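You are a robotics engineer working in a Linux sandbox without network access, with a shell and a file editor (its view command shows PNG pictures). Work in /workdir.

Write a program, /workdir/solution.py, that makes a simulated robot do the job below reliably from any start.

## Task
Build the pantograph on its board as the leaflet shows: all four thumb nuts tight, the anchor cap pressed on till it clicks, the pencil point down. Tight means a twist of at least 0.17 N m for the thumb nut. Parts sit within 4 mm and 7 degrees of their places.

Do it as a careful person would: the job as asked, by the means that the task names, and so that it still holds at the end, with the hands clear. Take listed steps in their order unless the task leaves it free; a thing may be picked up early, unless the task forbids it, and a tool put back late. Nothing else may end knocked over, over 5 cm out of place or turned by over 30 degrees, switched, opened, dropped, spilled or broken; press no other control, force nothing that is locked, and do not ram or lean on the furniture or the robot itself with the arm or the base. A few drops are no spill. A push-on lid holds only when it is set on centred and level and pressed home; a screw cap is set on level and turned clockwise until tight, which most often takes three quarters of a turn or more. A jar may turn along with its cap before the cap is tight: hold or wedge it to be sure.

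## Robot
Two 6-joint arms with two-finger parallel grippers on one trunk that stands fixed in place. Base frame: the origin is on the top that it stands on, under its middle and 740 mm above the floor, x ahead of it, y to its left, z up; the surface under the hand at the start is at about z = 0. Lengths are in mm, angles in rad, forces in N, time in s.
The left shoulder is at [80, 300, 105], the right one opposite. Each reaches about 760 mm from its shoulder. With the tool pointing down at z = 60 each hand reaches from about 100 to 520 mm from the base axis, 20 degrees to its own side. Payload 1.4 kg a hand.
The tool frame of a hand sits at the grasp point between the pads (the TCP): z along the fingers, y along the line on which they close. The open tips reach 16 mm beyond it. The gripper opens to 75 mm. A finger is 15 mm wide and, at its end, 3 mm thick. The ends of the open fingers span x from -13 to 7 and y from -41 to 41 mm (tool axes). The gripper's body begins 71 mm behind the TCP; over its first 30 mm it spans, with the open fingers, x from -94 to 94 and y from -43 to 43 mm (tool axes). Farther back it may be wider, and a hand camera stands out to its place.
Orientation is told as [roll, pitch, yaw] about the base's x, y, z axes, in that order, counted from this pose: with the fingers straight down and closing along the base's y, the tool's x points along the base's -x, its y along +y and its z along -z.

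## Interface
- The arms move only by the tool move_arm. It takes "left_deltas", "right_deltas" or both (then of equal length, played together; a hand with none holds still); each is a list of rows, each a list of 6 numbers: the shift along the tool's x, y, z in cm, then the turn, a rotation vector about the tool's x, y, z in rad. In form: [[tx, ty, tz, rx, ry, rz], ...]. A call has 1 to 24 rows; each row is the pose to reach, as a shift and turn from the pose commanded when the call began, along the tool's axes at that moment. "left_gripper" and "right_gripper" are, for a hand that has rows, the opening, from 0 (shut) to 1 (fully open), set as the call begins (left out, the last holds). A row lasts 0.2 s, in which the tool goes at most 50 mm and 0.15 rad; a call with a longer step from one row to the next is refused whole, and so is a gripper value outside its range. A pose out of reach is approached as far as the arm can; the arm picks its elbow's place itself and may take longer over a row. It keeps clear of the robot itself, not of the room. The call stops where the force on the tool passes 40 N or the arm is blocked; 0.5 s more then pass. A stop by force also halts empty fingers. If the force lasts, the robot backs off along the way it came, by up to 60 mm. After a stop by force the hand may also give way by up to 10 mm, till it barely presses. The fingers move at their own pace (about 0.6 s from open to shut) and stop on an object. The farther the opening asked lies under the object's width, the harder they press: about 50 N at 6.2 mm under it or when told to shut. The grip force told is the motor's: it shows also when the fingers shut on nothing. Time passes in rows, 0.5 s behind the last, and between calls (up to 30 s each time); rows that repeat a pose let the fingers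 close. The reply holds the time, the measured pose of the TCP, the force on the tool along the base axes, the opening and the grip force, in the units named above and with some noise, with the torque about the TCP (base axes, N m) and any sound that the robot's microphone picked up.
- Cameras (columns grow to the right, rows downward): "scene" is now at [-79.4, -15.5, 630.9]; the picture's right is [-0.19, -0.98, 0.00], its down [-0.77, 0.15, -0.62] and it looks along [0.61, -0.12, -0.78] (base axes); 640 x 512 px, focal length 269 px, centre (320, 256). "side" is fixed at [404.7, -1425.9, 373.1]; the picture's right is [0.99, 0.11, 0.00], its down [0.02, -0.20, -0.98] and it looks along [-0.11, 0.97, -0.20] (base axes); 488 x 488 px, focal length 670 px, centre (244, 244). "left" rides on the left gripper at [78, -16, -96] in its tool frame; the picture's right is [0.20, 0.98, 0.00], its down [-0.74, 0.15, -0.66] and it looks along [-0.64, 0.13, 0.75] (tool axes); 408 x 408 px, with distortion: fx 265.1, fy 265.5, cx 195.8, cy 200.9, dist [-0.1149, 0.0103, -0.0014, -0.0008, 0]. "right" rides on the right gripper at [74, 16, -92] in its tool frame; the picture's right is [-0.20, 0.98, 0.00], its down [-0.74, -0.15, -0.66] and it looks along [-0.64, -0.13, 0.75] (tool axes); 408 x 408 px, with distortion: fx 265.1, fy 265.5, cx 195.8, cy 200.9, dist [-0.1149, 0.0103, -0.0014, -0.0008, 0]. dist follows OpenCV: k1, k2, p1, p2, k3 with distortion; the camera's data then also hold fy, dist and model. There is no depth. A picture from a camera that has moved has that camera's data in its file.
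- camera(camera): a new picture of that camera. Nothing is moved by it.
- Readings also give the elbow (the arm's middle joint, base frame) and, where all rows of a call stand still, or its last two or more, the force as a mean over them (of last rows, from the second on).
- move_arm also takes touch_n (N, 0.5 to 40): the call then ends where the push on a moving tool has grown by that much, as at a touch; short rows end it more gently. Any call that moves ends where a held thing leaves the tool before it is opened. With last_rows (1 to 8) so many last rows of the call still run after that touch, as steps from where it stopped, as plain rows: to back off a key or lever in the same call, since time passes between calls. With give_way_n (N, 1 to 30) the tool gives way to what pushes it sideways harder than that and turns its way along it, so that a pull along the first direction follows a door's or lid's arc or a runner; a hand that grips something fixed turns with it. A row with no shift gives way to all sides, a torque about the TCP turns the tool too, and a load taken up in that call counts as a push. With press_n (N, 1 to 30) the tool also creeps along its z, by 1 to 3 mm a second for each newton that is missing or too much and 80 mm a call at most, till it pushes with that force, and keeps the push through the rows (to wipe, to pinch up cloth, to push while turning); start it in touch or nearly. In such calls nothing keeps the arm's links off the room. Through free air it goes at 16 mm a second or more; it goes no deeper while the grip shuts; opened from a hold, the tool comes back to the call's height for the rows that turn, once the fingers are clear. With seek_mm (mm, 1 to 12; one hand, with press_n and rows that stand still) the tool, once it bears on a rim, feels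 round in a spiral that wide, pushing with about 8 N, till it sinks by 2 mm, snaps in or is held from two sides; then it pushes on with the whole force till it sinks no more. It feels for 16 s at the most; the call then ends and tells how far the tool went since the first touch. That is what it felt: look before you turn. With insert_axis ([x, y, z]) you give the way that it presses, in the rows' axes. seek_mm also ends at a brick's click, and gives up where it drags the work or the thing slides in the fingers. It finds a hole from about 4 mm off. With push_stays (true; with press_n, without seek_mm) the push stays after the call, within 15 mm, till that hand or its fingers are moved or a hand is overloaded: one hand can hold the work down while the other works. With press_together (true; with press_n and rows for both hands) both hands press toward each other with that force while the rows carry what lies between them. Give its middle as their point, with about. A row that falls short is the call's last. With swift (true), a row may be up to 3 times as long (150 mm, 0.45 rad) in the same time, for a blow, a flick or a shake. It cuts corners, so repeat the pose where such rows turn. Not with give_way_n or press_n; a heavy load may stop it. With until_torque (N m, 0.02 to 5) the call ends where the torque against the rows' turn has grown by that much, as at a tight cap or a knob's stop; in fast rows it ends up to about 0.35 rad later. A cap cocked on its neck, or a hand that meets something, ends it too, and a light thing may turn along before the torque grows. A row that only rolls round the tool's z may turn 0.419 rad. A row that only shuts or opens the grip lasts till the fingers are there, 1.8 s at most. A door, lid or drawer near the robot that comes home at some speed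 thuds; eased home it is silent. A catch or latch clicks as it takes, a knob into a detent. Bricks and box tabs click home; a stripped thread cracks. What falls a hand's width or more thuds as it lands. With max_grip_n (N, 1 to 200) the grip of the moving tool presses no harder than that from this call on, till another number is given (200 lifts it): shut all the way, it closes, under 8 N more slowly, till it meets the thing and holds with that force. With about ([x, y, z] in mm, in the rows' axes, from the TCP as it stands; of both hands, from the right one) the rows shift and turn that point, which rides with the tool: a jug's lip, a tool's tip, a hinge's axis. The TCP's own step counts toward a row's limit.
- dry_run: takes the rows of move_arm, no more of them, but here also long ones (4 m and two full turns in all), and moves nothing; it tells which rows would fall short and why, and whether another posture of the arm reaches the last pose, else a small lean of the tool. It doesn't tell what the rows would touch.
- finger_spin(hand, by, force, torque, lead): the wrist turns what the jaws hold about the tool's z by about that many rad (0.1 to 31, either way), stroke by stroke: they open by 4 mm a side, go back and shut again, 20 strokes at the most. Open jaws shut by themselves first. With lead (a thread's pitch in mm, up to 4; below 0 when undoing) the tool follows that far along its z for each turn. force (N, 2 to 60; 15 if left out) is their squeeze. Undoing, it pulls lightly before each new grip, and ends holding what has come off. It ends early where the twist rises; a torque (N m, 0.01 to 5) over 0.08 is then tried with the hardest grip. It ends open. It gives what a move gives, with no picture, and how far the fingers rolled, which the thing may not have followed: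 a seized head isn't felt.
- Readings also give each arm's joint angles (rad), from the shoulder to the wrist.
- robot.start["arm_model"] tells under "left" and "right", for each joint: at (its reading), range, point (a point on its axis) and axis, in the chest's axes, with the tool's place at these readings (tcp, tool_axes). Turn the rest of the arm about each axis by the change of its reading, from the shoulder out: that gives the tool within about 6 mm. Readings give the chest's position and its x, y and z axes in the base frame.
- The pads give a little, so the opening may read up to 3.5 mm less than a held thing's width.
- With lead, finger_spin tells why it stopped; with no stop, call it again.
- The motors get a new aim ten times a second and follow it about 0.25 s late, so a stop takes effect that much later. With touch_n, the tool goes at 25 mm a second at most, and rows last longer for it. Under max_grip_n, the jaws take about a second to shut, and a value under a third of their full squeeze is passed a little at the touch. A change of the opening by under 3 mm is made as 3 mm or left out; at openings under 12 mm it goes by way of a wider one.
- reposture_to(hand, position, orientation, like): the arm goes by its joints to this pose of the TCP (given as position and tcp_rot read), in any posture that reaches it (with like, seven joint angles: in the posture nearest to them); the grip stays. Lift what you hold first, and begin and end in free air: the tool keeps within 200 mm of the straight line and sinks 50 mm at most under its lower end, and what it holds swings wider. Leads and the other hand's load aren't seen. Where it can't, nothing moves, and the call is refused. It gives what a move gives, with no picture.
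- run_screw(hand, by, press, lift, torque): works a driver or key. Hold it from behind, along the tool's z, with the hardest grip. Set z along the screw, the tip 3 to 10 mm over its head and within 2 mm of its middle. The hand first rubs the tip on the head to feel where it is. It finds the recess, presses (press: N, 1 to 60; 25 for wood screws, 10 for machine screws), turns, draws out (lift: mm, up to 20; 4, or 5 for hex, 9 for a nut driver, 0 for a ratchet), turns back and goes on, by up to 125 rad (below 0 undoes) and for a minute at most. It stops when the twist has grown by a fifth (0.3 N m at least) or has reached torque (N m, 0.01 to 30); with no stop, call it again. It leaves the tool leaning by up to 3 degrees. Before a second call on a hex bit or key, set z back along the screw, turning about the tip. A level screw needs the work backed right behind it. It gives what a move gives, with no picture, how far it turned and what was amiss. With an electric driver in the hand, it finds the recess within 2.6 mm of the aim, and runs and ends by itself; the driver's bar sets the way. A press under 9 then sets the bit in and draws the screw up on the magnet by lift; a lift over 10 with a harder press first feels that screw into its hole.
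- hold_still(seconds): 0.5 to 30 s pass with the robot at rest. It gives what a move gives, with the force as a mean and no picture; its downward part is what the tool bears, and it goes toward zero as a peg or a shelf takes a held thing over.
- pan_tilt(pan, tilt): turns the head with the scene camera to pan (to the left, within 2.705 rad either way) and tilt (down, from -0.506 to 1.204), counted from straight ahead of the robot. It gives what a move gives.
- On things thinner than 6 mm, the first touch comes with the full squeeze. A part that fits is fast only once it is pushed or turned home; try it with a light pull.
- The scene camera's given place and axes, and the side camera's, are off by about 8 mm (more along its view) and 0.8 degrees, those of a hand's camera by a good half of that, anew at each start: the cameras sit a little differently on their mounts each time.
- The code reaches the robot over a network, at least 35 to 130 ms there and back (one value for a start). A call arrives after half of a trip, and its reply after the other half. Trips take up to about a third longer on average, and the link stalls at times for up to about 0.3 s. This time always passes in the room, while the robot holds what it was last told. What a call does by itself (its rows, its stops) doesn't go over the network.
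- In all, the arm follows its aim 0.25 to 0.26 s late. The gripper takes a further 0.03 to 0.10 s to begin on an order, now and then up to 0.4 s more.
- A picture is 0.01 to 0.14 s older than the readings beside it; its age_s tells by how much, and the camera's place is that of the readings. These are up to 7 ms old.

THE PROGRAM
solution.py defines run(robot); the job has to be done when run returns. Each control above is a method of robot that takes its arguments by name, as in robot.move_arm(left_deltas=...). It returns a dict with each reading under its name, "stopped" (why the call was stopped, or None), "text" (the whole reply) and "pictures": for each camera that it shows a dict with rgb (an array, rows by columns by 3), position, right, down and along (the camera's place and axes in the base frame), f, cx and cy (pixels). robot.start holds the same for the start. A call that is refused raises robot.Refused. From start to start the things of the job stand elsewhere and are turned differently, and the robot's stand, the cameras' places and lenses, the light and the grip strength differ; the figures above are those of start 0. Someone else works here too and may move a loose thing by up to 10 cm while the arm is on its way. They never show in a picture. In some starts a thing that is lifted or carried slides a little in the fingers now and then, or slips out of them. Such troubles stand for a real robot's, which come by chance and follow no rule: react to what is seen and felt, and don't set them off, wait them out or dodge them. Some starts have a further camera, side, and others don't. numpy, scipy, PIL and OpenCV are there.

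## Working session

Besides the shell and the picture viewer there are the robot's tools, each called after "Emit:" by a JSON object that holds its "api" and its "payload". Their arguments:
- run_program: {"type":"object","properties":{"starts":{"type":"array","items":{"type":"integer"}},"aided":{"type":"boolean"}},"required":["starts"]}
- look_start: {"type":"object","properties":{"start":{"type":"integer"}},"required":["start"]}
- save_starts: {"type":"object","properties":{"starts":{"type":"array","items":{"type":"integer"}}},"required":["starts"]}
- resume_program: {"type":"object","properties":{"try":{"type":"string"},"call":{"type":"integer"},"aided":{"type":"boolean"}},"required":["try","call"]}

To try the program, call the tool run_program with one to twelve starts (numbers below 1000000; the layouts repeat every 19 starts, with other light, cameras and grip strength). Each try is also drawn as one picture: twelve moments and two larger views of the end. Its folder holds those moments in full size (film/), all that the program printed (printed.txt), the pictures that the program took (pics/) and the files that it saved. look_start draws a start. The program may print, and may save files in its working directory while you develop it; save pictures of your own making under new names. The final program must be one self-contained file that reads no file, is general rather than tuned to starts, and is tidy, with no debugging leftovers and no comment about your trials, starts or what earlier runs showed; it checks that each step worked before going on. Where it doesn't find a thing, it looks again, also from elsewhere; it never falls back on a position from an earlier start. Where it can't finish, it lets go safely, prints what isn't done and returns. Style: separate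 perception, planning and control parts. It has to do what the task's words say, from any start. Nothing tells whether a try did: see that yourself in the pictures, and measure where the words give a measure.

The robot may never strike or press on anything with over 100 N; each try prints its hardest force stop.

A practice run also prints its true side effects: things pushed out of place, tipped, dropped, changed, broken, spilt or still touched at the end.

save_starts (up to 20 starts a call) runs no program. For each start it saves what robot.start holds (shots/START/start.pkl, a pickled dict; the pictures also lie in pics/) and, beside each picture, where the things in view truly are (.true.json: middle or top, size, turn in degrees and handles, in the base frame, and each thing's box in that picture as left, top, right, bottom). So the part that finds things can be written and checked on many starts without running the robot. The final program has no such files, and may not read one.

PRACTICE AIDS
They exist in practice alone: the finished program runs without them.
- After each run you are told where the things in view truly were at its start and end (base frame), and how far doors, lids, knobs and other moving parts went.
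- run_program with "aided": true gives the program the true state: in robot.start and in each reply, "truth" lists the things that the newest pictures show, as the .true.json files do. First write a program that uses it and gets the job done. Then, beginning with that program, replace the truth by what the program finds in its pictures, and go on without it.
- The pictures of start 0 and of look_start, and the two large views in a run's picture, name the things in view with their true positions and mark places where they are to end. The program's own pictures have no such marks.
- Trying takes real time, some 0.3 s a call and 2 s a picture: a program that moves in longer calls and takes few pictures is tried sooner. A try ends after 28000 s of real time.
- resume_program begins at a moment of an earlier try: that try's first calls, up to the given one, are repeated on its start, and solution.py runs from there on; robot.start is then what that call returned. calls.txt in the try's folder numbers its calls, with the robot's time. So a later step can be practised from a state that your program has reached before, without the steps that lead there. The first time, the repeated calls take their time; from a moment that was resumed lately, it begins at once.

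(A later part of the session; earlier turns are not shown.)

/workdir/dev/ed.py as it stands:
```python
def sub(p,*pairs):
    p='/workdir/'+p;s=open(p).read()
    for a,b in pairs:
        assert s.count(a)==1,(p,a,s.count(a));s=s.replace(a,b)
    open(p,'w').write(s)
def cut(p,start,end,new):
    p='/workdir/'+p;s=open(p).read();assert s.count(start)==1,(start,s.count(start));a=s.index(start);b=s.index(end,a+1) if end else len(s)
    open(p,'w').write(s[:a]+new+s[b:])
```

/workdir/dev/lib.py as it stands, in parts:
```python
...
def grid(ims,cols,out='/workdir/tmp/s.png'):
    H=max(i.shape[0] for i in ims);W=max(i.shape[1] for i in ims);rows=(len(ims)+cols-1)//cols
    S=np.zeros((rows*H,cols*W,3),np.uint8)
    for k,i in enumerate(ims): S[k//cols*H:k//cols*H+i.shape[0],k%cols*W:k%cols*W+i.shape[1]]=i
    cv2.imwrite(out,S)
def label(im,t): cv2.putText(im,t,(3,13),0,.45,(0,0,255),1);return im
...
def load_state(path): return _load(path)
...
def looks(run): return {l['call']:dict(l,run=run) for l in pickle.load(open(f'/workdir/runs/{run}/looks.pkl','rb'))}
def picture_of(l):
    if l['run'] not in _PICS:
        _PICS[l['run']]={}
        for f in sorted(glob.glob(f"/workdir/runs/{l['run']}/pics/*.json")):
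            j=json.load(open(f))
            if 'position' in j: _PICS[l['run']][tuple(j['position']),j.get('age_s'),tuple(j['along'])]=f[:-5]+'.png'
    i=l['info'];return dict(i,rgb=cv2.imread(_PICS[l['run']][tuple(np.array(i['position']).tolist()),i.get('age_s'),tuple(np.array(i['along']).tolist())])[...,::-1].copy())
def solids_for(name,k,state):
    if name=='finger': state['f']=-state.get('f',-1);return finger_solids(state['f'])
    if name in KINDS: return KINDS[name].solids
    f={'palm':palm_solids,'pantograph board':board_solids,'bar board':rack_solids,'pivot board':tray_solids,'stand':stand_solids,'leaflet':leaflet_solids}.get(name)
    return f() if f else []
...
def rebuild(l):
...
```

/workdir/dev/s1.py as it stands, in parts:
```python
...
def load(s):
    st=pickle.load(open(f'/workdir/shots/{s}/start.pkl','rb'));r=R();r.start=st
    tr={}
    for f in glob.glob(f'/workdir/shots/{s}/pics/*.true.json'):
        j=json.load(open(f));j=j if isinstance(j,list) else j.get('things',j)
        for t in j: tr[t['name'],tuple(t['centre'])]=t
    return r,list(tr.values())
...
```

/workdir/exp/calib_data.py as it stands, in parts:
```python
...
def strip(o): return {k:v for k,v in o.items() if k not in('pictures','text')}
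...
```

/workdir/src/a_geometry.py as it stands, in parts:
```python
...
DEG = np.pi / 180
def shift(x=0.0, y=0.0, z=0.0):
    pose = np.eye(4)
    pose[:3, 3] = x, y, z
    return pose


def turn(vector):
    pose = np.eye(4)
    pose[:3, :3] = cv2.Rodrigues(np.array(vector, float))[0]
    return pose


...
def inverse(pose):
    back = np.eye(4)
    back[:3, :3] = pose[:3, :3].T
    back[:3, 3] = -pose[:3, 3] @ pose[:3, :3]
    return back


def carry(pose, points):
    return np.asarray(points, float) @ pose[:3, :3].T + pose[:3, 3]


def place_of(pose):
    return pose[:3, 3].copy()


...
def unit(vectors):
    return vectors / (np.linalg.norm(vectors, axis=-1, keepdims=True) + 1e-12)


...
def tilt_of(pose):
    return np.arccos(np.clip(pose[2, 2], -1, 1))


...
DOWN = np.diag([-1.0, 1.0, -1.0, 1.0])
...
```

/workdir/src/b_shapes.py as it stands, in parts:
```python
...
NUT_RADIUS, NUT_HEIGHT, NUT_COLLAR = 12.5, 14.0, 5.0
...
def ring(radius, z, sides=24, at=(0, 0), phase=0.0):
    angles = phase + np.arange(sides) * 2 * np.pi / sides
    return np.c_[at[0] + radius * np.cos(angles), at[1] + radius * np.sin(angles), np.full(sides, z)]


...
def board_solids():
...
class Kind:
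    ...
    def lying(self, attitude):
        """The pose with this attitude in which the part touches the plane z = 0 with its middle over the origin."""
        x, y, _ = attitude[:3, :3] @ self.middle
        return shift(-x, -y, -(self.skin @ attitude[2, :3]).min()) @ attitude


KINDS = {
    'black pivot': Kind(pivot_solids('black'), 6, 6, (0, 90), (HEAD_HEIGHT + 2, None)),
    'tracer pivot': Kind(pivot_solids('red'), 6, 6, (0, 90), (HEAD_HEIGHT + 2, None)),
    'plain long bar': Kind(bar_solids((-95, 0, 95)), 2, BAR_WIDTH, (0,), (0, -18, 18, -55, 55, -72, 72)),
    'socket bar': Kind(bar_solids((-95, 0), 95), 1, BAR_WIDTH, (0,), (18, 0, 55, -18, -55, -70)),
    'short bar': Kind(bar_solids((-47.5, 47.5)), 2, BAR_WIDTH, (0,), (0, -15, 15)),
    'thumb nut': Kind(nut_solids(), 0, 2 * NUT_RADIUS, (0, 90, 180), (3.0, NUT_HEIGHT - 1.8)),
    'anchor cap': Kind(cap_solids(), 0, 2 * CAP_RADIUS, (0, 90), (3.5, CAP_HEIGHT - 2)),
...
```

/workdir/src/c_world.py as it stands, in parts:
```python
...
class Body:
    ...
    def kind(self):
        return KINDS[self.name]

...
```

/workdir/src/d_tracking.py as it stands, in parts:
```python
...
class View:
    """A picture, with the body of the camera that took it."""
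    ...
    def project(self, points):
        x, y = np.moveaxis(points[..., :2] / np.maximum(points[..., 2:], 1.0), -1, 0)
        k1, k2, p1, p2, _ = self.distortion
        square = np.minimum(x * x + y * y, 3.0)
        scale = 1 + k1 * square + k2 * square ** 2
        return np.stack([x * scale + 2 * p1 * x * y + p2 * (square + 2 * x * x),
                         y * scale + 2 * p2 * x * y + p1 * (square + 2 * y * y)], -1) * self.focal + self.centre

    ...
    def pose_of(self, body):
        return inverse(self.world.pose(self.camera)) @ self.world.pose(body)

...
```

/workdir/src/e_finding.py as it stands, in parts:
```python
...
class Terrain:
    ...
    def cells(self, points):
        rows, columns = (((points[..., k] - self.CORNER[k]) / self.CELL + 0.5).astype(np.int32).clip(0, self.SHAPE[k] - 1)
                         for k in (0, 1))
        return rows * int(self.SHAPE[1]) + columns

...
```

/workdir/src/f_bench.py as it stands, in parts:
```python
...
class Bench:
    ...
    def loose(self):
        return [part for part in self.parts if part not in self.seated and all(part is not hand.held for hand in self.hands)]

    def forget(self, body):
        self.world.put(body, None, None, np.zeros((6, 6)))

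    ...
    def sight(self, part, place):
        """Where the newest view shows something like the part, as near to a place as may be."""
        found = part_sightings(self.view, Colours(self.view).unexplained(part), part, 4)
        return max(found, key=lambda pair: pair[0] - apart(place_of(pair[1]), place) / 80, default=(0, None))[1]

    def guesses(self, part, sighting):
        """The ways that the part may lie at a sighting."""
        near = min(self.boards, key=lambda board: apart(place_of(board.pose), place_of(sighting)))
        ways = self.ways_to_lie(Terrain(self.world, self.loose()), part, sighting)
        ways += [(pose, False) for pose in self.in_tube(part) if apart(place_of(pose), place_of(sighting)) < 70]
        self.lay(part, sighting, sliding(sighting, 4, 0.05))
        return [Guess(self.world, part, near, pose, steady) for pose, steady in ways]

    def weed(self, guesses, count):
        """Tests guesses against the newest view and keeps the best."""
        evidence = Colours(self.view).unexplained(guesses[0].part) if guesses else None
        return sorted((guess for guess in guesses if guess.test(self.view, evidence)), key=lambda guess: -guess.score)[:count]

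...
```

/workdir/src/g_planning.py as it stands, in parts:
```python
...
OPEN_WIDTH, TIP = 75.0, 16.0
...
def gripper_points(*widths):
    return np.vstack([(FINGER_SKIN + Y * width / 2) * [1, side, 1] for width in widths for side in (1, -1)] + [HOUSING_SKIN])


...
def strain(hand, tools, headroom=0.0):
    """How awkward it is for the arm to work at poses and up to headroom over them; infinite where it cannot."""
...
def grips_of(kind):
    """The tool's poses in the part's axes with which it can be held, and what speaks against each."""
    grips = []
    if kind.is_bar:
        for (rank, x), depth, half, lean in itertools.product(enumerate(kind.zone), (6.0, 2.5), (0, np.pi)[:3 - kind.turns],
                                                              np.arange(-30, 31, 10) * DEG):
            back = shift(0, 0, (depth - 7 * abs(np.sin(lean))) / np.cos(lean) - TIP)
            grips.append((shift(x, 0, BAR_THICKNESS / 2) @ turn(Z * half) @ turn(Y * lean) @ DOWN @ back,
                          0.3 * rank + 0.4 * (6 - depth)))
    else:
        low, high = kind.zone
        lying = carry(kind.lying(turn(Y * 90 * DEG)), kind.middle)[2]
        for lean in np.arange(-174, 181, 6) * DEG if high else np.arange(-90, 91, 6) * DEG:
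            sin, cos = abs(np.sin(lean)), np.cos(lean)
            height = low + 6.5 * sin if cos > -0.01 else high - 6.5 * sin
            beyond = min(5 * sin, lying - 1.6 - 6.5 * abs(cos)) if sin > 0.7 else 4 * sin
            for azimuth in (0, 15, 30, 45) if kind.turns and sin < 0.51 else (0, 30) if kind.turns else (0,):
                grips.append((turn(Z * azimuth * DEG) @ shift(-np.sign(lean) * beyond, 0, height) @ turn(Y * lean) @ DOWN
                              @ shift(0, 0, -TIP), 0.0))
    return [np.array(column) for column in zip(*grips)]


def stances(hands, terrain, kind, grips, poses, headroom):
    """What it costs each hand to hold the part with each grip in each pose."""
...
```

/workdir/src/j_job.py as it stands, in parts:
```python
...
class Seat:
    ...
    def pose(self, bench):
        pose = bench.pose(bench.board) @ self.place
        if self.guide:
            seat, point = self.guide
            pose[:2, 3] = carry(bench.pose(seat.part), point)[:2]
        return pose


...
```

```bash
cd /workdir/dev; cat > p5.py <<'E'
exec(open('lib.py').read())
# raw zoom on the true place of the nut that was inspected
ims=[]
for a in sys.argv[1:]:
    run,c=a.split(':');L=looks(run.replace('_','_start'));cs=sorted(L);c=int(c);i=cs.index(c)
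    nxt=L[cs[i+1]];prev=L[c]
    k=[k for k,p,cov,fp,s,e in nxt['fits'] if nxt['bodies'][k][0]=='thumb nut'][0];P=nxt['bodies'][k][1]
    if P is None: continue
    for cc in ([x for x in cs[:i] if L[x]['hand']][-1],c):
        W,v=rebuild(L[cc]);p=carry(inverse(W.pose(v.camera))@P,[0,0,7]);c0=v.project(p);s=5;h=30
        im=(255*(((v.image-10)/255).clip(0,1))**.7).astype(np.uint8)[...,::-1]
        M=np.array([[s,0,s*(h-c0[0])],[0,s,s*(h-c0[1])]]);im=cv2.warpAffine(im,M,(2*h*s,)*2,flags=cv2.INTER_CUBIC)
        ims.append(label(im[::-1,::-1].copy(),'%s d%.0f'%(a,np.linalg.norm(p))))
grid(ims,4)
E
python p5.py 032_0:548 032_0:739 032_1:483 032_1:667 032_3:326 032_5:589 && echo ok
```

```text
ok
```

View /workdir/tmp/s.png

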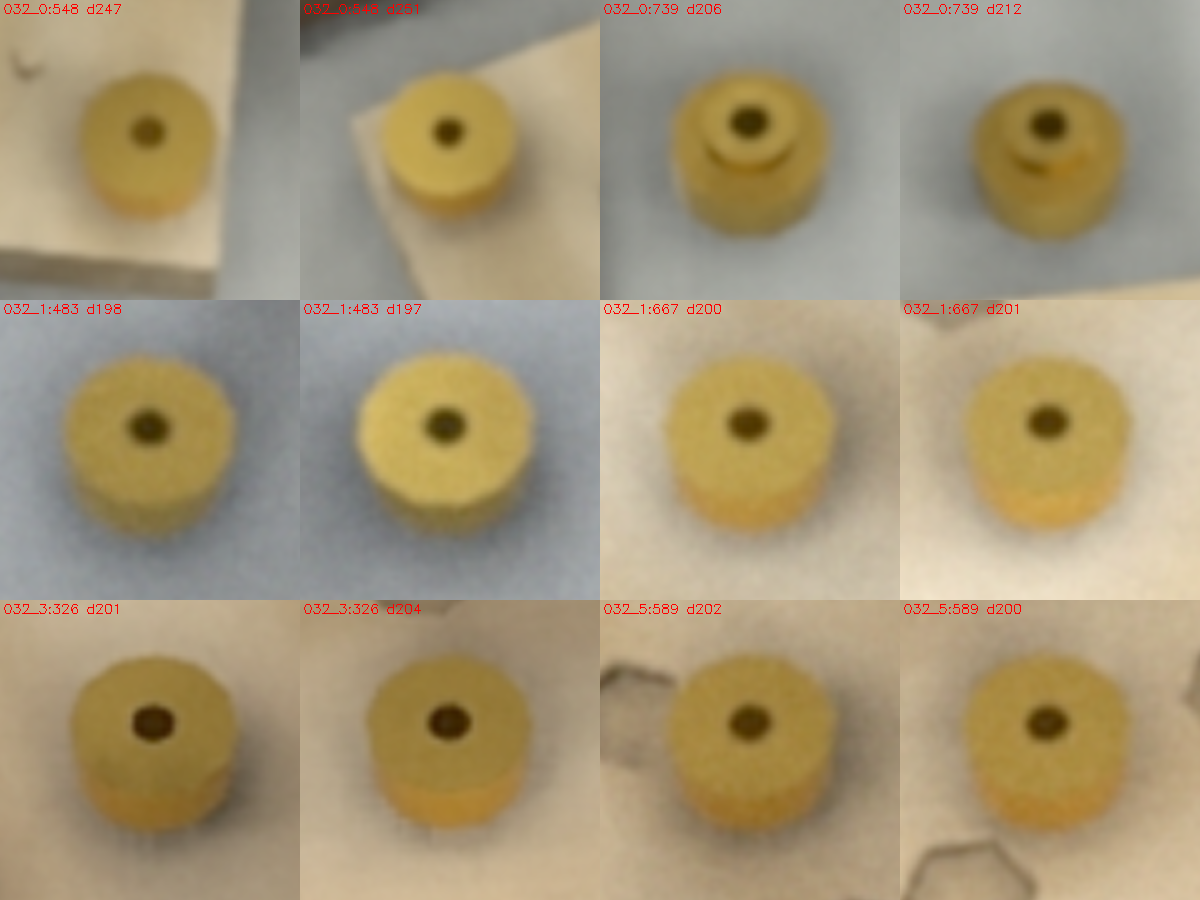

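```bash
cd /workdir/dev; cat > insp.py <<'E'
exec(open('lib.py').read())
import re
def inspections(run,names):
    """(name, [look calls], truth text) of each finished inspection in a run's log"""
    out=[];calls=[]
    for line in open(f'/workdir/runs/{run}/log.txt'):
        m=re.match(r'\s*[\d.]+ c(\d+)\s+(\w+)',line)
        if not m: continue
        if m[2]=='guesses': calls.append(int(m[1]))
        if m[2]=='ADOPTED':
            n=[n for n in names if n in line]
            if n: out.append((n[0],calls[-2:],line.strip()))
            calls=[]
    return out
class Replay(Bench):
    def __init__(s,l):
        s.world,s.view=rebuild(l);B=s.world.bodies
        s.world.covariance=np.zeros((6*len(B),)*2)
        g=lambda n:[b for b in B if b.name==n][0]
        s.board,s.rack,s.tray,s.leaflet,s.stand=map(g,('pantograph board','bar board','pivot board','leaflet','stand'));s.boards=[s.board,s.rack,s.tray]
        s.parts=[b for b in B if b.name in KINDS];s.seated=[p for p in s.parts if p.parent is s.board and p.known];s.hands=[]
    def show(s,l,but=None):
        W,v=rebuild(l)
        for a,b in zip(s.world.bodies,W.bodies):
            if a is not but: a.pose=b.pose;a.parent=s.world.bodies[W.bodies.index(b.parent)] if b.parent else None
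        s.view=View(s.world,s.world.bodies[l['cam']],picture_of(l))
def replay(run,name,calls,L):
    b=Replay(L[calls[0]]);cs=sorted(L);nxt=[L[c] for c in cs if c>calls[1]]
    if not nxt: return None
    ks=[k for k,p in enumerate(b.world.bodies) if p.name==name and L[calls[0]]['bodies'][k][1] is None and L[calls[1]]['bodies'][k][1] is not None]
    if not ks: return None
    part=b.world.bodies[ks[0]];place=place_of(L[calls[1]]['bodies'][ks[0]][1]);sg=b.sight(part,place)
    if sg is None: return None
    G=b.weed(b.guesses(part,sg),12);views=[b.view,[g.pose for g in G]];b.show(L[calls[1]],part);G=b.weed(G,12)
    return b,part,G
E
cat > p6.py <<'E'
exec(open('insp.py').read())
def rough(view,pose):
    eye=place_of(inverse(pose));up=eye[2]>9;cos=abs(unit(eye-Z*9)[2])
    pts=np.vstack([ring(r,NUT_HEIGHT if up else NUT_COLLAR-1.5,24) for r in (5,6,7,8,9)])
    px=view.project(carry(pose,pts)).astype(np.float32)
    t=cv2.remap(cv2.GaussianBlur(view.tones,(0,0),.8),px[None],None,cv2.INTER_LINEAR)[0]
    A=np.c_[pts[:,:2],np.ones(len(pts)),np.hypot(*pts[:,:2].T)];r=t-A@np.linalg.lstsq(A,t,rcond=None)[0]
    return 'flat' if up else 'coll','%.2f'%cos,(r.std(0)*100).round(1)
for run in sys.argv[1:]:
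    run=run.replace('_','_start');L=looks(run)
    for name,calls,txt in inspections(run,['thumb nut']):
        r=replay(run,name,calls,L)
        if not r or not r[2]: continue
        b,part,G=r;out=[]
        alt=[g for g in G if (g.pose[:3,2]@G[0].pose[:3,2])<0][:1]
        for g in G[:1]+alt:
            o=[]
            for c in calls: b.show(L[c],part);o.append('%s %s %s'%rough(b.view,b.view.pose_of(g.near)@g.pose))
            out.append('%.2f t%.0f: '%(g.score,tilt_of(g.pose)/DEG)+', '.join(o))
        print(run[-2:],calls[1],txt.split('tilt')[1],' || '.join(out),flush=True)
E
time python p6.py 032_0 032_1 032_3 032_12 032_17 2>&1 | sed 's/  */ /g'
```

```text
t0 535 0/180 0.85 t180: coll 0.56 [3.3 0.7 3.2], coll 0.61 [2.6 0.5 3.3] || 0.84 t1: flat 0.57 [4.5 0.7 2.8], flat 0.62 [3.9 0.6 2.2]
t3 905 52/52 0.93 t49: flat 0.03 [12.6 1.8 3.5], coll 0.22 [4.7 1. 2.4] || 0.72 t125: flat 0.09 [16.9 1.8 2.9], flat 0.32 [13.9 2.6 7.4]
t3 913 52/53 0.93 t53: coll 0.28 [3. 0.7 1.8], coll 0.10 [5.6 0.7 1.8] || 0.79 t126: flat 0.29 [13.3 2.7 7.2], flat 0.10 [13.3 1.7 2.8]
t3 921 52/54 0.94 t51: flat 0.07 [6.7 0.6 3.8], coll 0.29 [2.9 0.5 1.5] || 0.81 t90: flat 0.58 [ 9.9 1.9 11.1], flat 0.82 [16.3 3.4 9.5]
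t3 929 52/55 0.89 t53: coll 0.32 [2.5 0.5 1.3], flat 0.03 [5.9 0.5 3.2] || 0.76 t126: flat 0.33 [12.8 2.7 7.2], coll 0.02 [0.7 0.5 1.7]
t3 962 0/0 1.01 t0: flat 0.54 [2.4 0.5 3. ], flat 0.60 [1.6 0.4 2.6] || 0.83 t90: coll 0.84 [23.5 3.5 13.8], coll 0.58 [18.4 2.4 10.5]
17 535 86/90 0.56 t90: coll 0.37 [10.6 2.4 7.7], flat 0.38 [26.8 3.9 11.4] || 0.44 t130: coll 0.63 [9.6 3.4 7.7], coll 0.73 [19.5 4.5 13.2]
real	0m22.212s
user	0m20.831s
sys	0m0.584s
```

```bash
cd /workdir/dev; cat > p7.py <<'E'
exec(open('insp.py').read())
run='032_start0';L=looks(run)
for name,calls,txt in inspections(run,['thumb nut']):
    print(calls,[c in L for c in calls],[[ (k,L[c]['bodies'][k][1] is None) for k,b in enumerate(L[c]['bodies']) if b[0]==name] for c in calls if c in L])
    r=replay(run,name,calls,L);print(r and len(r[2]))
E
python p7.py
```

```text
[332, 336] [True, True] [[(24, True), (25, False), (26, False), (27, False)], [(24, False), (25, False), (26, False), (27, False)]]
0
[532, 535] [True, True] [[(24, False), (25, True), (26, False), (27, False)], [(24, False), (25, False), (26, False), (27, False)]]
12
[545, 548] [True, True] [[(24, False), (25, True), (26, False), (27, True)], [(24, False), (25, False), (26, False), (27, True)]]
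0
[737, 739] [True, True] [[(24, False), (25, False), (26, True), (27, False)], [(24, False), (25, False), (26, False), (27, False)]]
0
[768, 770] [True, True] [[(24, False), (25, False), (26, True), (27, False)], [(24, False), (25, False), (26, False), (27, False)]]
0
[803, 805] [True, True] [[(24, False), (25, False), (26, True), (27, False)], [(24, False), (25, False), (26, False), (27, False)]]
0
[988, 990] [True, True] [[(24, False), (25, False), (26, False), (27, True)], [(24, False), (25, False), (26, False), (27, False)]]
0
[998, 1000] [True, True] [[(24, False), (25, False), (26, False), (27, True)], [(24, False), (25, False), (26, False), (27, False)]]
0
```

```bash
cd /workdir/dev; cat >> insp.py <<'E'
_T=Terrain
def Terrain(world,spared=()): return _T(world,list(spared)+[b for b in world.bodies if b.name in('finger','palm')])
E
time python p6.py 032_0 032_1 032_3 032_12 032_17 032_5 2>&1 | sed 's/  */ /g' | cut -c1-170
```

```text
t0 336 0/0 0.92 t0: flat 0.83 [1.1 0.3 1.6], flat 0.83 [1. 0.3 1.1] || 0.82 t180: coll 0.83 [1.1 0.2 1.4], coll 0.83 [1.4 0.3 1.7]
t0 535 0/180 0.86 t180: coll 0.56 [3.2 0.7 3.2], coll 0.61 [2.6 0.5 3.3] || 0.85 t1: flat 0.57 [4.4 0.6 2.7], flat 0.62 [3.7 0.6 2.2]
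t0 548 0/0 0.89 t0: flat 0.89 [1.1 0.3 1.2], flat 0.88 [1.1 0.3 1.4] || 0.86 t180: coll 0.89 [1.1 0.3 0.9], coll 0.88 [1.4 0.3 2. ]
t0 739 180/180 0.91 t180: coll 0.85 [12.3 2.2 8.6], coll 0.81 [11. 1.9 7.9] || 0.89 t0: flat 0.85 [15.7 2.4 9.3], flat 0.82 [16.4 2.1 8.7]
t0 770 90/90 0.98 t91: coll 0.43 [15.8 3.2 12.5], coll 0.58 [17.4 4.6 7.6] || 0.85 t89: flat 0.42 [11.1 2.9 11.8], flat 0.59 [18. 4.8 6.8]
t0 805 0/0 0.97 t0: flat 0.74 [1.4 0.5 3.3], flat 0.77 [1.3 0.2 1.9] || 0.88 t180: coll 0.74 [1.9 0.5 3.2], coll 0.77 [2.2 0.5 3.4]
t0 990 0/0 0.95 t0: flat 0.84 [1.6 0.4 2.6], flat 0.83 [1.5 0.3 1.9] || 0.86 t180: coll 0.84 [1.8 0.4 2.2], coll 0.84 [1.9 0.4 2.5]
t0 1000 0/0 0.90 t0: flat 0.72 [1.3 0.4 2.5], flat 0.79 [10.3 3.4 15.4] || 0.86 t180: coll 0.71 [2.2 0.4 2.8], coll 0.79 [10.5 3.6 15.4]
t1 402 0/0 0.88 t0: flat 0.85 [6.2 0.7 4.8], flat 0.85 [1.5 0.6 1.6] || 0.85 t180: coll 0.85 [1.7 0.4 2. ], coll 0.85 [2.2 0.6 1.8]
t1 452 16/167 0.80 t24: flat 0.98 [3.8 2. 2.5], flat 0.84 [5. 1.8 2.7] || 0.71 t148: coll 1.00 [4.8 2.1 2.6], coll 0.67 [24. 4.1 5.4]
t1 483 0/0 0.87 t0: flat 0.86 [1.7 0.6 2.1], flat 0.87 [1.7 0.5 1.7] || 0.86 t180: coll 0.86 [1.9 0.6 1.9], coll 0.87 [1.8 0.6 2.1]
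t1 667 0/0 0.88 t0: flat 0.84 [1.2 0.5 1.7], flat 0.84 [1.4 0.5 1.4] || 0.85 t180: coll 0.84 [1.6 0.5 2. ], coll 0.84 [1.5 0.5 1.8]
t1 898 0/0 0.87 t0: flat 0.84 [1.2 0.5 1.6], flat 0.83 [1.3 0.5 1.6] || 0.83 t180: coll 0.84 [1.7 0.4 1.6], coll 0.83 [1.7 0.5 2.1]
t1 1144 90/90 0.87 t90: flat 0.16 [13.4 3.2 3.3], coll 0.53 [22.9 4. 16. ] || 0.79 t90: coll 0.16 [5.6 0.9 4.1], flat 0.53 [27.5 4.5 14.9]
t1 1187 0/9 0.80 t9: flat 0.90 [1.1 0.5 2.3], flat 0.88 [2.1 0.5 2. ] || 0.53 t180: coll 0.84 [1.7 0.5 2.1], coll 0.86 [27. 3.1 11.5]
t3 326 0/0 0.95 t0: flat 0.84 [1.9 0.4 1.7], flat 0.84 [1.2 0.4 1.7] || 0.84 t180: coll 0.84 [2. 0.4 2.1], coll 0.84 [1.3 0.4 2. ]
t3 511 0/0 0.93 t0: flat 0.84 [0.9 0.3 2. ], flat 0.83 [1.2 0.4 1.8] || 0.84 t180: coll 0.84 [0.9 0.3 2.1], coll 0.83 [1.7 0.4 2.5]
t3 534 0/0 0.90 t0: flat 0.84 [1.2 0.5 1.9], flat 0.84 [2.3 0.6 1.4] || 0.76 t180: coll 0.85 [3.4 0.6 2.5], coll 0.85 [7.2 1. 2.2]
t3 718 0/0 0.90 t0: flat 0.87 [3.2 0.4 2. ], flat 0.87 [1.1 0.3 1.2] || 0.74 t129: coll 0.93 [22.7 4.3 7.6], coll 0.58 [18.5 3.5 6.7]
t3 905 52/52 0.93 t49: flat 0.03 [12.6 1.8 3.5], coll 0.22 [4.8 1. 2.5] || 0.68 t42: flat 0.84 [17.1 3.4 11.9], flat 0.98 [18. 3.5 12.3]
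t3 913 52/53 0.93 t53: coll 0.28 [3.2 0.8 1.8], coll 0.09 [5.9 0.8 1.9] || 0.79 t126: flat 0.28 [13.1 2.7 7.1], flat 0.10 [13.2 1.7 2.8]
t3 921 52/54 0.94 t51: flat 0.07 [6.3 0.7 3.9], coll 0.29 [3.1 0.6 1.5] || 0.80 t90: flat 0.57 [10.2 1.9 11.1], flat 0.82 [16.8 3.5 9.8]
t3 929 52/55 0.91 t54: coll 0.33 [2.7 0.6 1.5], flat 0.02 [6.5 0.4 3.1] || 0.76 t127: flat 0.32 [12.1 2.6 7. ], coll 0.03 [0.8 0.5 1.6]
t3 962 0/0 0.99 t0: flat 0.54 [2.3 0.5 3.1], flat 0.60 [1.5 0.4 2.6]
t3 997 0/0 1.00 t0: flat 0.76 [1.5 0.5 2.5], flat 0.74 [1.3 0.4 2.2] || 0.87 t162: coll 0.92 [5. 0.7 3.6], coll 0.82 [5.8 0.6 3.7]
12 357 0/0 1.00 t0: flat 0.85 [1.4 0.5 2.3], flat 0.84 [1.2 0.4 1.9] || 0.85 t180: coll 0.85 [1.6 0.5 2.5], coll 0.84 [1.6 0.4 2.3]
12 571 0/0 0.94 t0: flat 0.85 [1.6 0.5 2.4], flat 0.84 [1.3 0.6 2.2] || 0.82 t180: coll 0.86 [2. 0.5 2.8], coll 0.85 [1.4 0.6 2.5]
12 807 90/90 0.82 t90: flat 0.33 [8.5 1.7 5.7], flat 0.14 [6.2 1.4 4.9] || 0.70 t90: coll 0.39 [11.6 2.2 7.8], coll 0.06 [11.2 1. 3. ]
12 815 90/90 0.83 t90: flat 0.21 [6.6 1.3 4.9], flat 0.21 [9.3 1.1 3.7] || 0.72 t90: coll 0.21 [10.7 1.5 3.8], coll 0.23 [7. 1.3 4.4]
12 821 53/52 0.90 t48: flat 0.03 [14.9 1. 2.1], flat 0.46 [2.9 0.8 3.7] || 0.71 t129: flat 0.03 [15. 1.2 5.6], coll 0.41 [14.5 1.7 4.9]
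12 827 53/55 0.91 t53: flat 0.39 [3.2 0.9 2.8], coll 0.06 [11.3 2.7 11.3] || 0.75 t136: coll 0.52 [5. 2.1 6.1], coll 0.10 [5.8 1.1 3.6]
12 835 90/90 0.84 t90: flat 0.21 [4.2 1.1 4.6], flat 0.18 [6.3 1.2 4.4] || 0.74 t90: coll 0.14 [5.6 1.2 2.9], coll 0.26 [12.3 1.7 4.4]
17 418 0/0 0.94 t0: flat 0.83 [1. 0.3 1.4], flat 0.84 [1.2 0.3 1.6] || 0.83 t180: coll 0.83 [1.4 0.3 1.7], coll 0.84 [1.4 0.3 1.8]
17 501 87/90 0.82 t89: flat 0.11 [5.7 1. 5.4], flat 0.25 [5. 0.7 3.7] || 0.67 t90: flat 0.07 [35.1 3.5 9.3], coll 0.35 [12.8 2. 7.5]
17 535 86/90 0.73 t90: flat 0.31 [7.5 1.6 6.1], coll 0.13 [32.3 4.5 20. ] || 0.57 t90: coll 0.37 [10.8 2.4 7.8], flat 0.38 [26.8 3.9 11.3]
17 569 0/0 0.95 t0: flat 0.83 [1.2 0.3 1.8], flat 0.83 [1.2 0.3 1.5] || 0.81 t180: coll 0.83 [1.1 0.3 1.8], coll 0.83 [2.3 0.4 2.1]
17 656 0/150 0.56 t153: coll 0.97 [5.2 1.2 5. ], coll 0.78 [19.4 1.5 9.4] || 0.33 t10: flat 0.84 [2.6 0.6 3.1], flat 0.85 [8.2 0.7 8.3]
17 678 0/0 1.01 t0: flat 0.83 [0.8 0.4 1.7], flat 0.85 [0.9 0.4 1.4] || 0.86 t180: coll 0.83 [0.9 0.4 1.7], coll 0.85 [1.2 0.4 1.8]
t5 391 0/0 0.97 t0: flat 0.79 [1.5 0.4 2.1], flat 0.76 [1.3 0.5 1.8] || 0.82 t180: coll 0.79 [1.5 0.3 2.1], coll 0.76 [2. 0.4 2.4]
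t5 589 0/0 0.88 t0: flat 0.86 [1.6 0.5 2. ], flat 0.85 [1.4 0.6 2.2] || 0.83 t180: coll 0.86 [2.2 0.5 2.1], coll 0.85 [1.7 0.6 2.5]
t5 618 0/0 0.99 t0: flat 0.86 [2.1 0.9 2.8], flat 0.86 [1.2 0.5 1.7] || 0.85 t180: coll 0.86 [2.1 0.9 2.8], coll 0.86 [1.6 0.5 2. ]
t5 832 0/0 0.96 t0: flat 0.77 [1.4 0.6 2.3], flat 0.81 [1.2 0.6 2.1] || 0.84 t180: coll 0.78 [1.7 0.5 2.1], coll 0.80 [1.5 0.7 2.8]
t5 1040 0/0 0.96 t0: flat 0.80 [1.3 0.5 1.9], flat 0.77 [1.5 0.7 2.2] || 0.83 t180: coll 0.80 [2.9 0.5 2.6], coll 0.77 [2.4 0.7 2.9]
real	2m18.139s
user	1m56.174s
sys	0m1.792s
```

```bash
cd /workdir/dev; sed -i 's/s=5;h=30/s=3;h=55/' p5.py; python p5.py 032_12:807 032_12:821 032_3:905 032_3:921 && echo ok; python - <<'E'
import json,glob,numpy as np
for s in range(19):
    j=json.load(open(glob.glob(f'/workdir/shots/{s}/**/*scene.true.json',recursive=True)[0]));j=j if isinstance(j,list) else j.get('things',j)
    T=[t for t in j if t['name']=='pivot board']
    if not T:
        for f in glob.glob(f'/workdir/shots/{s}/**/*.true.json',recursive=True): T+=[t for t in json.load(open(f)) if t['name']=='pivot board']
    T=T[0] if T else None
    o=[]
    for t in j:
        if t['name'] in('thumb nut','anchor cap','pivot','tracer pivot') and (t['tilt']>3 or t['foot_top_z'][0]<10):
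            d=''
            if T:
                a=np.radians(T['yaw']);p=np.array(t['centre'][:2])-T['centre'][:2];u=np.array([[np.cos(a),np.sin(a)],[-np.sin(a),np.cos(a)]])@p;d='gap%.0f'%max(np.abs(u)-[120,110])
            o.append('%s(%.0f,%.0f)t%d %s'%(t['name'][-3:],*t['centre'][:2],t['tilt'],d))
    print(s,'; '.join(o))
E
```

```text
Traceback (most recent call last):
  File "/workdir/dev/p5.py", line 14, in <module>
    grid(ims,4)
    ~~~~^^^^^^^
  File "<string>", line 17, in grid
ValueError: max() iterable argument is empty
Traceback (most recent call last):
  File "<stdin>", line 6, in <module>
TypeError: string indices must be integers, not 'str'
```

```bash
cd /workdir/dev; cat > p5.py <<'E'
exec(open('lib.py').read())
# raw zoom on a place in two looks: run:call:x:y
ims=[]
for a in sys.argv[1:]:
    run,c,x,y=a.split(':');L=looks(run.replace('_','_start'));cs=sorted(L);c=int(c);i=cs.index(c)
    for cc in ([x for x in cs[:i] if L[x]['hand']][-1],c):
        W,v=rebuild(L[cc]);p=carry(inverse(W.pose(v.camera)),[float(x),float(y),10]);c0=v.project(p);s=3;h=55
        im=(255*(((v.image-10)/255).clip(0,1))**.7).astype(np.uint8)[...,::-1]
        M=np.array([[s,0,s*(h-c0[0])],[0,s,s*(h-c0[1])]]);im=cv2.warpAffine(im,M,(2*h*s,)*2,flags=cv2.INTER_CUBIC)
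        ims.append(label(im[::-1,::-1].copy(),'%s d%.0f'%(a,np.linalg.norm(p))))
grid(ims,4)
E
python p5.py 032_12:807:233:-303 032_12:821:457:-513 032_3:905:202:-273 032_3:921:202:-273 && echo ok; cat > tr.py <<'E'
import json,glob,numpy as np
def things(s):
    out={}
    for f in sorted(glob.glob(f'/workdir/shots/{s}/**/*.true.json',recursive=True)):
        j=json.load(open(f));j=j if isinstance(j,list) else j['things']
        for t in j: out[t['name'],tuple(t['centre'])]=t
    return list(out.values())
if __name__=='__main__':
  for s in range(19):
    j=things(s);T=([t for t in j if t['name']=='pivot board']+[None])[0];o=[]
    for t in j:
        if t['name'] in('thumb nut','anchor cap','pivot','tracer pivot') and (t['tilt']>3):
            d=''
            if T:
                a=np.radians(T['yaw']);p=np.array(t['centre'][:2])-T['centre'][:2];u=np.array([[np.cos(a),np.sin(a)],[-np.sin(a),np.cos(a)]])@p;d='gap%.0f'%max(np.abs(u)-[120,110])
            o.append('%s(%.0f,%.0f,%.0f)t%d %s'%(t['name'][-3:],*t['centre'],t['tilt'],d))
    print(s,'; '.join(o))
E
python tr.py
```

```text
ok
0 nut(363,-542,7)t180 
1 nut(414,-362,12)t90 ; cap(208,-361,9)t90 
2 nut(343,-349,12)t90 ; cap(467,-181,9)t88 
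3 nut(202,-273,11)t52 
4 nut(411,-317,9)t28 
5 
6 nut(383,-550,7)t180 
7 
8 nut(228,-132,7)t180 gap37; nut(497,-350,10)t38 gap12
9 nut(256,-287,11)t53 ; nut(377,-308,11)t52 
10 nut(257,-389,7)t180 gap34
11 
12 nut(233,-303,12)t90 ; nut(457,-513,11)t54 
13 nut(421,-366,9)t34 gap11
14 nut(194,-201,12)t90 gap6; nut(201,-397,11)t53 gap10
15 cap(239,-320,9)t88 
16 nut(376,-365,9)t36 
17 
18 nut(292,-312,26)t7 gap-27
```

View /workdir/tmp/s.png

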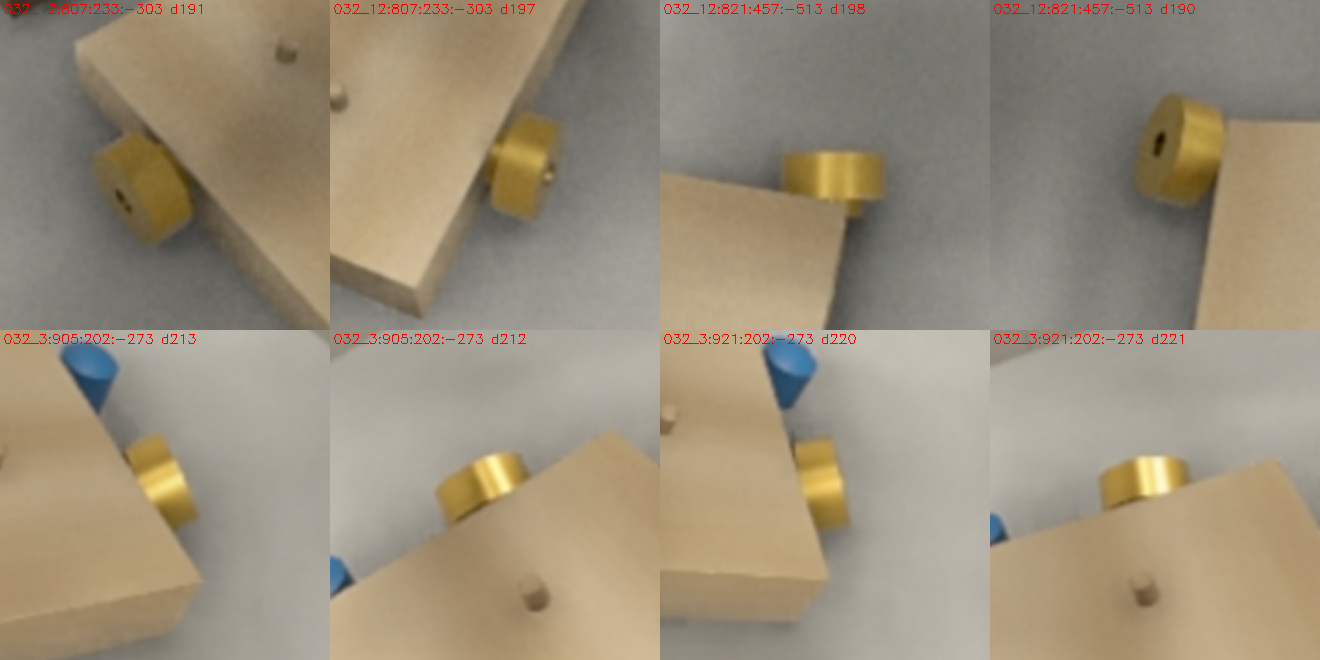

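```bash
cd /workdir/dev; ls ../runs/032_start12/state*.pkl | tr '\n' ' ' | sed 's#../runs/032_start12/##g'; python - <<'E'
from ed import *
sub('src/g_planning.py',
("""            for azimuth in (0, 15, 30, 45) if kind.turns and sin < 0.51 else (0, 30) if kind.turns else (0,):
                grips.append((turn(Z * azimuth * DEG) @ shift(-np.sign(lean) * beyond, 0, height) @ turn(Y * lean) @ DOWN
                              @ shift(0, 0, -TIP), 0.0))
""","""            azimuths = (0, 15, 30, 45) if kind.turns and sin < 0.51 else (0, 30) if kind.turns else (0,)
            for azimuth, aside in itertools.product(azimuths, (0, 4.5, -4) if high and sin > 0.4 else (0,)):
                grips.append((turn(Z * azimuth * DEG) @ shift(-np.sign(lean) * beyond, 0, height) @ turn(Y * lean) @ DOWN
                              @ shift(aside, 0, -TIP), 0.7 * abs(aside)))
"""))
E
cat > q1.py <<'E'
exec(open('lib.py').read())
say=lambda *a:None
b=load_state('/workdir/runs/032_start12/state'+sys.argv[1]+'.pkl')
b.board.solids=board_solids()
nut=[p for p in b.loose() if p.name=='thumb nut'][0];kind=nut.kind
for p in b.loose():
    if p is not nut: b.forget(p)
grips,against=grips_of(kind);print(len(grips))
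def at_edge(side,u,tilt,inward):
    n=turn(Z*side*np.pi/2);half=(120,110)[side%2]
    att=turn(Y*tilt*DEG*(1 if inward else -1));P=kind.lying(att);sk=carry(P,kind.skin)
    return b.pose(b.tray)@n@shift(half-sk[sk[:,2]<18,0].min()+.3,u,0)@P
for tx,ty,yaw in((340,-390,-94),(310,-290,-86),(380,-200,-100),(330,-160,-80)):
    b.tray.pose=shift(tx,ty,0)@turn(Z*yaw*DEG);b.board.pose=shift(340,ty+330,0)@turn(-Z*np.pi/2);b.rack.pose=shift(340,ty+660,0)@turn(-Z*np.pi/2)
    T=Terrain(b.world,[nut]);print('tray',tx,ty)
    for side in range(4):
        for u in(-90,0,90):
            o=[]
            for tilt,inw in((30,1),(53,1),(90,1),(90,0),(127,1)):
                P=at_edge(side,u,tilt,inw);c=stances(b.hands,T,kind,grips,P@kind.equals,12)+against[:,None]
                o.append('%5.1f/%5.1f'%(c.min(),c[:,against==0].min()))
            print('  ',side,place_of(P)[:2].round(),*o)
E
time python q1.py 801 2>&1 | tail -60
```

```text
state123.pkl state152.pkl state19.pkl state202.pkl state242.pkl state267.pkl state312.pkl state350.pkl state398.pkl state50.pkl state567.pkl state622.pkl state801.pkl state847.pkl state92.pkl 152
tray 340 -390
   0 [ 242. -507.]   2.0/  2.0   2.0/  2.0   3.0/  3.0   5.0/  inf   5.3/  inf
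   0 [ 331. -514.]   2.0/  2.0   2.0/  2.0   3.0/  3.0   5.1/  inf   5.3/  inf
   0 [ 421. -520.]   2.1/  2.1   2.2/  2.2   3.2/  3.2   5.4/  inf   5.4/  inf
   1 [ 447. -488.]   2.4/  2.4   2.4/  2.4   4.1/  4.1   inf/  inf   5.3/  inf
   1 [ 454. -398.]   2.4/  2.4   2.5/  2.5   inf/  inf   inf/  inf   5.2/  inf
   1 [ 460. -308.]   2.7/  2.7   2.9/  2.9   inf/  inf   inf/  inf   5.6/  inf
   2 [ 438. -273.]   2.2/  2.2   2.2/  2.2   3.3/  3.3   5.2/  inf   5.6/  inf
   2 [ 349. -266.]   2.2/  2.2   2.2/  2.2   3.2/  3.2   5.2/  inf   5.5/  inf
   2 [ 259. -260.]   2.4/  2.4   2.4/  2.4   5.8/  5.8   6.6/  inf   5.5/  inf
   3 [ 233. -292.]   9.4/  inf   inf/  inf   inf/  inf   inf/  inf   inf/  inf
   3 [ 226. -382.]   inf/  inf   inf/  inf   inf/  inf   inf/  inf   inf/  inf
   3 [ 220. -472.]   4.1/  4.1   3.8/  3.8   4.4/  4.4   6.3/  inf   6.0/  6.0
tray 310 -290
   0 [ 229. -420.]   2.0/  2.0   2.0/  2.0   3.0/  3.0   3.3/  3.3   5.1/  6.1
   0 [ 319. -414.]   2.0/  2.0   2.1/  2.1   3.1/  3.1   5.1/  inf   5.4/  6.3
   0 [ 408. -407.]   2.1/  2.1   2.1/  2.1   3.1/  3.1   5.1/  inf   5.4/  inf
   1 [ 430. -372.]   1.9/  1.9   2.0/  2.0   3.0/  3.0   inf/  inf   5.2/  inf
   1 [ 424. -282.]   1.9/  1.9   2.0/  2.0   3.0/  3.0   inf/  inf   5.2/  inf
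   1 [ 417. -192.]   1.9/  1.9   2.0/  2.0   3.0/  3.0   9.0/  inf   5.2/  inf
   2 [ 391. -160.]   2.1/  2.1   2.2/  2.2   3.2/  3.2   5.2/  inf   5.5/  inf
   2 [ 301. -166.]   2.4/  2.4   2.1/  2.1   6.2/  inf   6.4/  inf   5.4/  inf
   2 [ 212. -173.]   2.0/  2.0   2.1/  2.1   3.1/  3.1   3.3/  3.3   5.2/  inf
   3 [ 190. -208.]   8.6/  inf   inf/  inf   inf/  inf   inf/  inf   inf/  inf
   3 [ 196. -298.]   inf/  inf   inf/  inf   inf/  inf   inf/  inf   inf/  inf
   3 [ 203. -388.]   inf/  inf   inf/  inf   inf/  inf   inf/  inf   inf/  inf
tray 380 -200
   0 [ 270. -306.]   2.2/  2.2   2.2/  2.2   3.3/  3.3   6.3/  6.4   6.0/  6.0
   0 [ 358. -322.]   2.2/  2.2   2.3/  2.3   3.3/  3.3   6.3/  inf   6.0/  6.0
   0 [ 447. -338.]   2.2/  2.2   2.3/  2.3   3.3/  3.3   5.3/  6.1   5.6/  6.1
   1 [ 477. -308.]   inf/  inf   inf/  inf   inf/  inf   inf/  inf   inf/  inf
   1 [ 492. -220.]   inf/  inf   inf/  inf   inf/  inf   inf/  inf   inf/  inf
   1 [ 508. -131.]   inf/  inf   inf/  inf   inf/  inf   inf/  inf   inf/  inf
   2 [490. -94.]   inf/  inf   inf/  inf   inf/  inf   inf/  inf   inf/  inf
   2 [402. -78.]   2.1/  2.1   2.1/  2.1   3.1/  3.1   5.6/  inf   5.3/  inf
   2 [313. -62.]   2.5/  2.5   2.6/  2.6   6.2/  inf   6.3/  inf   5.3/  inf
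   3 [283. -92.]   3.9/  3.9   3.8/  3.8   4.4/  4.4   6.3/  inf   6.0/  6.0
   3 [ 268. -180.]   4.1/  4.1   3.8/  3.8   4.3/  4.3   6.3/  inf   6.0/  6.0
   3 [ 252. -269.]   inf/  inf   8.8/  inf   inf/  inf   inf/  inf   inf/  inf
tray 330 -160
   0 [ 263. -298.]   2.1/  2.1   2.1/  2.1   3.1/  3.1   5.1/  inf   5.5/  5.9
   0 [ 352. -282.]   2.1/  2.1   2.2/  2.2   3.2/  3.2   5.2/  inf   5.5/  6.0
   0 [ 440. -266.]   2.1/  2.1   2.2/  2.2   3.2/  3.2   5.2/ 10.9   5.5/  8.4
   1 [ 458. -229.]   2.7/  2.7   2.9/  2.9   inf/  inf   inf/  inf   5.6/  inf
   1 [ 442. -140.]   2.4/  2.4   2.3/  2.3   inf/  inf   inf/  inf   5.2/  inf
   1 [427. -52.]   2.5/  2.5   2.5/  2.5   inf/  inf   inf/  inf   5.4/  inf
   2 [397. -22.]   3.2/  3.2   3.1/  3.1   3.6/  3.6   6.9/  inf   5.5/  inf
   2 [308. -38.]   2.3/  2.3   2.1/  2.1   3.1/  3.1   6.2/  inf   5.4/  inf
   2 [220. -54.]   2.0/  2.0   2.0/  2.0   3.0/  3.0   5.6/  5.6   5.8/  inf
   3 [202. -91.]   2.3/  2.3   2.3/  2.3   3.3/  3.3   5.3/  5.7   5.7/  6.0
   3 [ 218. -180.]   5.3/ 11.6   8.8/  inf   inf/  inf   inf/  inf   inf/  inf
   3 [ 233. -268.]   9.4/  inf   inf/  inf   inf/  inf   inf/  inf   inf/  inf
real	0m8.487s
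user	0m6.890s
sys	0m0.422s
```

```bash
cd /workdir/dev; head -12 q1.py > q2.py; cat >> q2.py <<'E'
tx,ty,yaw=340,-390,-94
b.tray.pose=shift(tx,ty,0)@turn(Z*yaw*DEG);b.board.pose=shift(340,ty+330,0)@turn(-Z*np.pi/2);b.rack.pose=shift(340,ty+660,0)@turn(-Z*np.pi/2)
T=Terrain(b.world,[nut]);P=at_edge(1,0,90,1);tools=(P@kind.equals)[None]@grips[:,None]
ok=(-tools[...,2,2]>.99)&(np.abs(tools[...,2,1])<.14);pts=gripper_points(39)
for t in tools[ok]:
    p=carry(t,pts);g=p[:,2]-T.widened[0][T.cells(p)];k=g.argmin()
    print(carry(inverse(b.pose(b.tray)),carry(t,Z*16)),t[:3,0],strain(b.hands[1],t[None],12),g[k],pts[k])
E
python q2.py 801; ./lg 032_3 1683 1775 'guesses' 230
```

```text
152
[  0.   116.04   7.13] [-0.99  0.07 -0.1 ] [0.6] -11.552044488081116 [ 6.5 19.5 16. ]
[  0.   111.56   6.66] [-0.99  0.07 -0.1 ] [0.6] -12.022422572785558 [ 6.5 19.5 16. ]
[  0.   120.01   7.55] [-0.99  0.07 -0.1 ] [0.6] -6.8217051382519145 [-85.  50. -62.]
[ -0.  119.8   7.1] [-1.    0.07  0.  ] [0.5] -29.595327758789068 [-85.  50. -62.]
[  0.  115.3   7.1] [-1.    0.07  0.  ] [0.45] -21.273031616210943 [-85.  50. -62.]
[  0.  123.8   7.1] [-1.    0.07  0.  ] [0.58] -37.91761627197266 [-85.  50. -62.]
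[  0.   119.76   7.13] [-0.99  0.07  0.1 ] [2.22] -49.976538545163464 [-85.  50. -62.]
[  0.   115.29   7.6 ] [-0.99  0.07  0.1 ] [1.78] -43.95796557520512 [-85.  50. -62.]
[  0.   123.74   6.71] [-0.99  0.07  0.1 ] [2.93] -58.71694854081221 [-85.  50. -62.]
[  0.   119.76   7.13] [ 0.99 -0.07 -0.1 ] [inf] -6.262229567429975 [ -7.94 -21.5   12.2 ]
[  0.   124.24   6.66] [ 0.99 -0.07 -0.1 ] [inf] -0.5657229061718994 [-12.7  -19.68   6.5 ]
[  0.   115.79   7.55] [ 0.99 -0.07 -0.1 ] [inf] -9.848230536818363 [ -5.8 -19.5  16. ]
[ -0.  119.8   7.1] [ 1.   -0.07  0.  ] [inf] -8.999638989169675 [ -7.18 -19.54  14.1 ]
[  0.  124.3   7.1] [ 1.   -0.07  0.  ] [inf] -1.3981949458483776 [-12.7  -19.68   6.5 ]
[  0.  115.8   7.1] [ 1.   -0.07  0.  ] [inf] -10.900000000000002 [ -5.8 -19.5  16. ]
[  0.   116.04   7.13] [ 0.99 -0.07  0.1 ] [inf] -11.47887456379376 [ -5.8 -19.5  16. ]
[  0.   120.51   7.6 ] [ 0.99 -0.07  0.1 ] [inf] -7.452808764048553 [ -7.94 -21.5   12.2 ]
[  0.   112.06   6.71] [ 0.99 -0.07  0.1 ] [inf] -12.366156240393764 [-23.74  23.93  -7.53]
1683.7 c929 look 929 l: pivot_board 39 q0.88 d0.7/2
1683.7 c929 ADOPTED thumb nut true-est [-0.3 2.4] low -6.0/-0.5 tilt 52/55
1683.7 c929 PLAN thumb nut cost 36.1 take 14.3 direct inf right relay grip [-10.05 0. 15.45] lean -66 q [ 0.06 -0.3 0.91 -0.4 -0.13 -1.87] [ 0.86 0.22 0.58 -0.48 0.35 -0.77]
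1711.0 c935 look 935 r: thumb_nut 28 q0.82 d0.4/37; pivot_board 33 q0.97 d1.1/3; thumb_nut 32 q0.76 d0.8/49
1713.1 c937 look 937 r: pivot_board 31 q0.94 d0.3/1; thumb_nut 29 q0.84 d0.3/10
1715.4 c939 look 939 r: pivot_board 28 q0.90 d2.0/5; thumb_nut 25 q0.91 d0.5/5
1723.7 c946 look 946 r: pivot_board 28 q0.93 d0.5/1; thumb_nut 26 q0.91 d0.3/4
1723.7 c946 before grip true-est [0.4 2.6] low -6.0/0.4 tilt 52/52
1726.0 c948 gripped 0.0 45.5
1727.1 c949 SETBACK the thumb nut on the tracer pivot the grip has missed
1760.1 c958 look 958 l: pivot_board 47 q0.92 d0.6/1
1771.2 c962 look 962 l: pivot_board 40 q0.93 d0.6/1
1771.2 c962 ADOPTED thumb nut true-est [ 0.3 -0.5] low 0.0/0.1 tilt 0/0
1771.2 c962 PLAN thumb nut cost 10.8 take 3.3 direct inf right relay grip [ 0. 0. 19.] lean -0 q [ 0.36 -0.34 0.97 -0.58 0.03 1.08] [ 1.32 0.25 0.39 -0.61 0.04 0.02]
```

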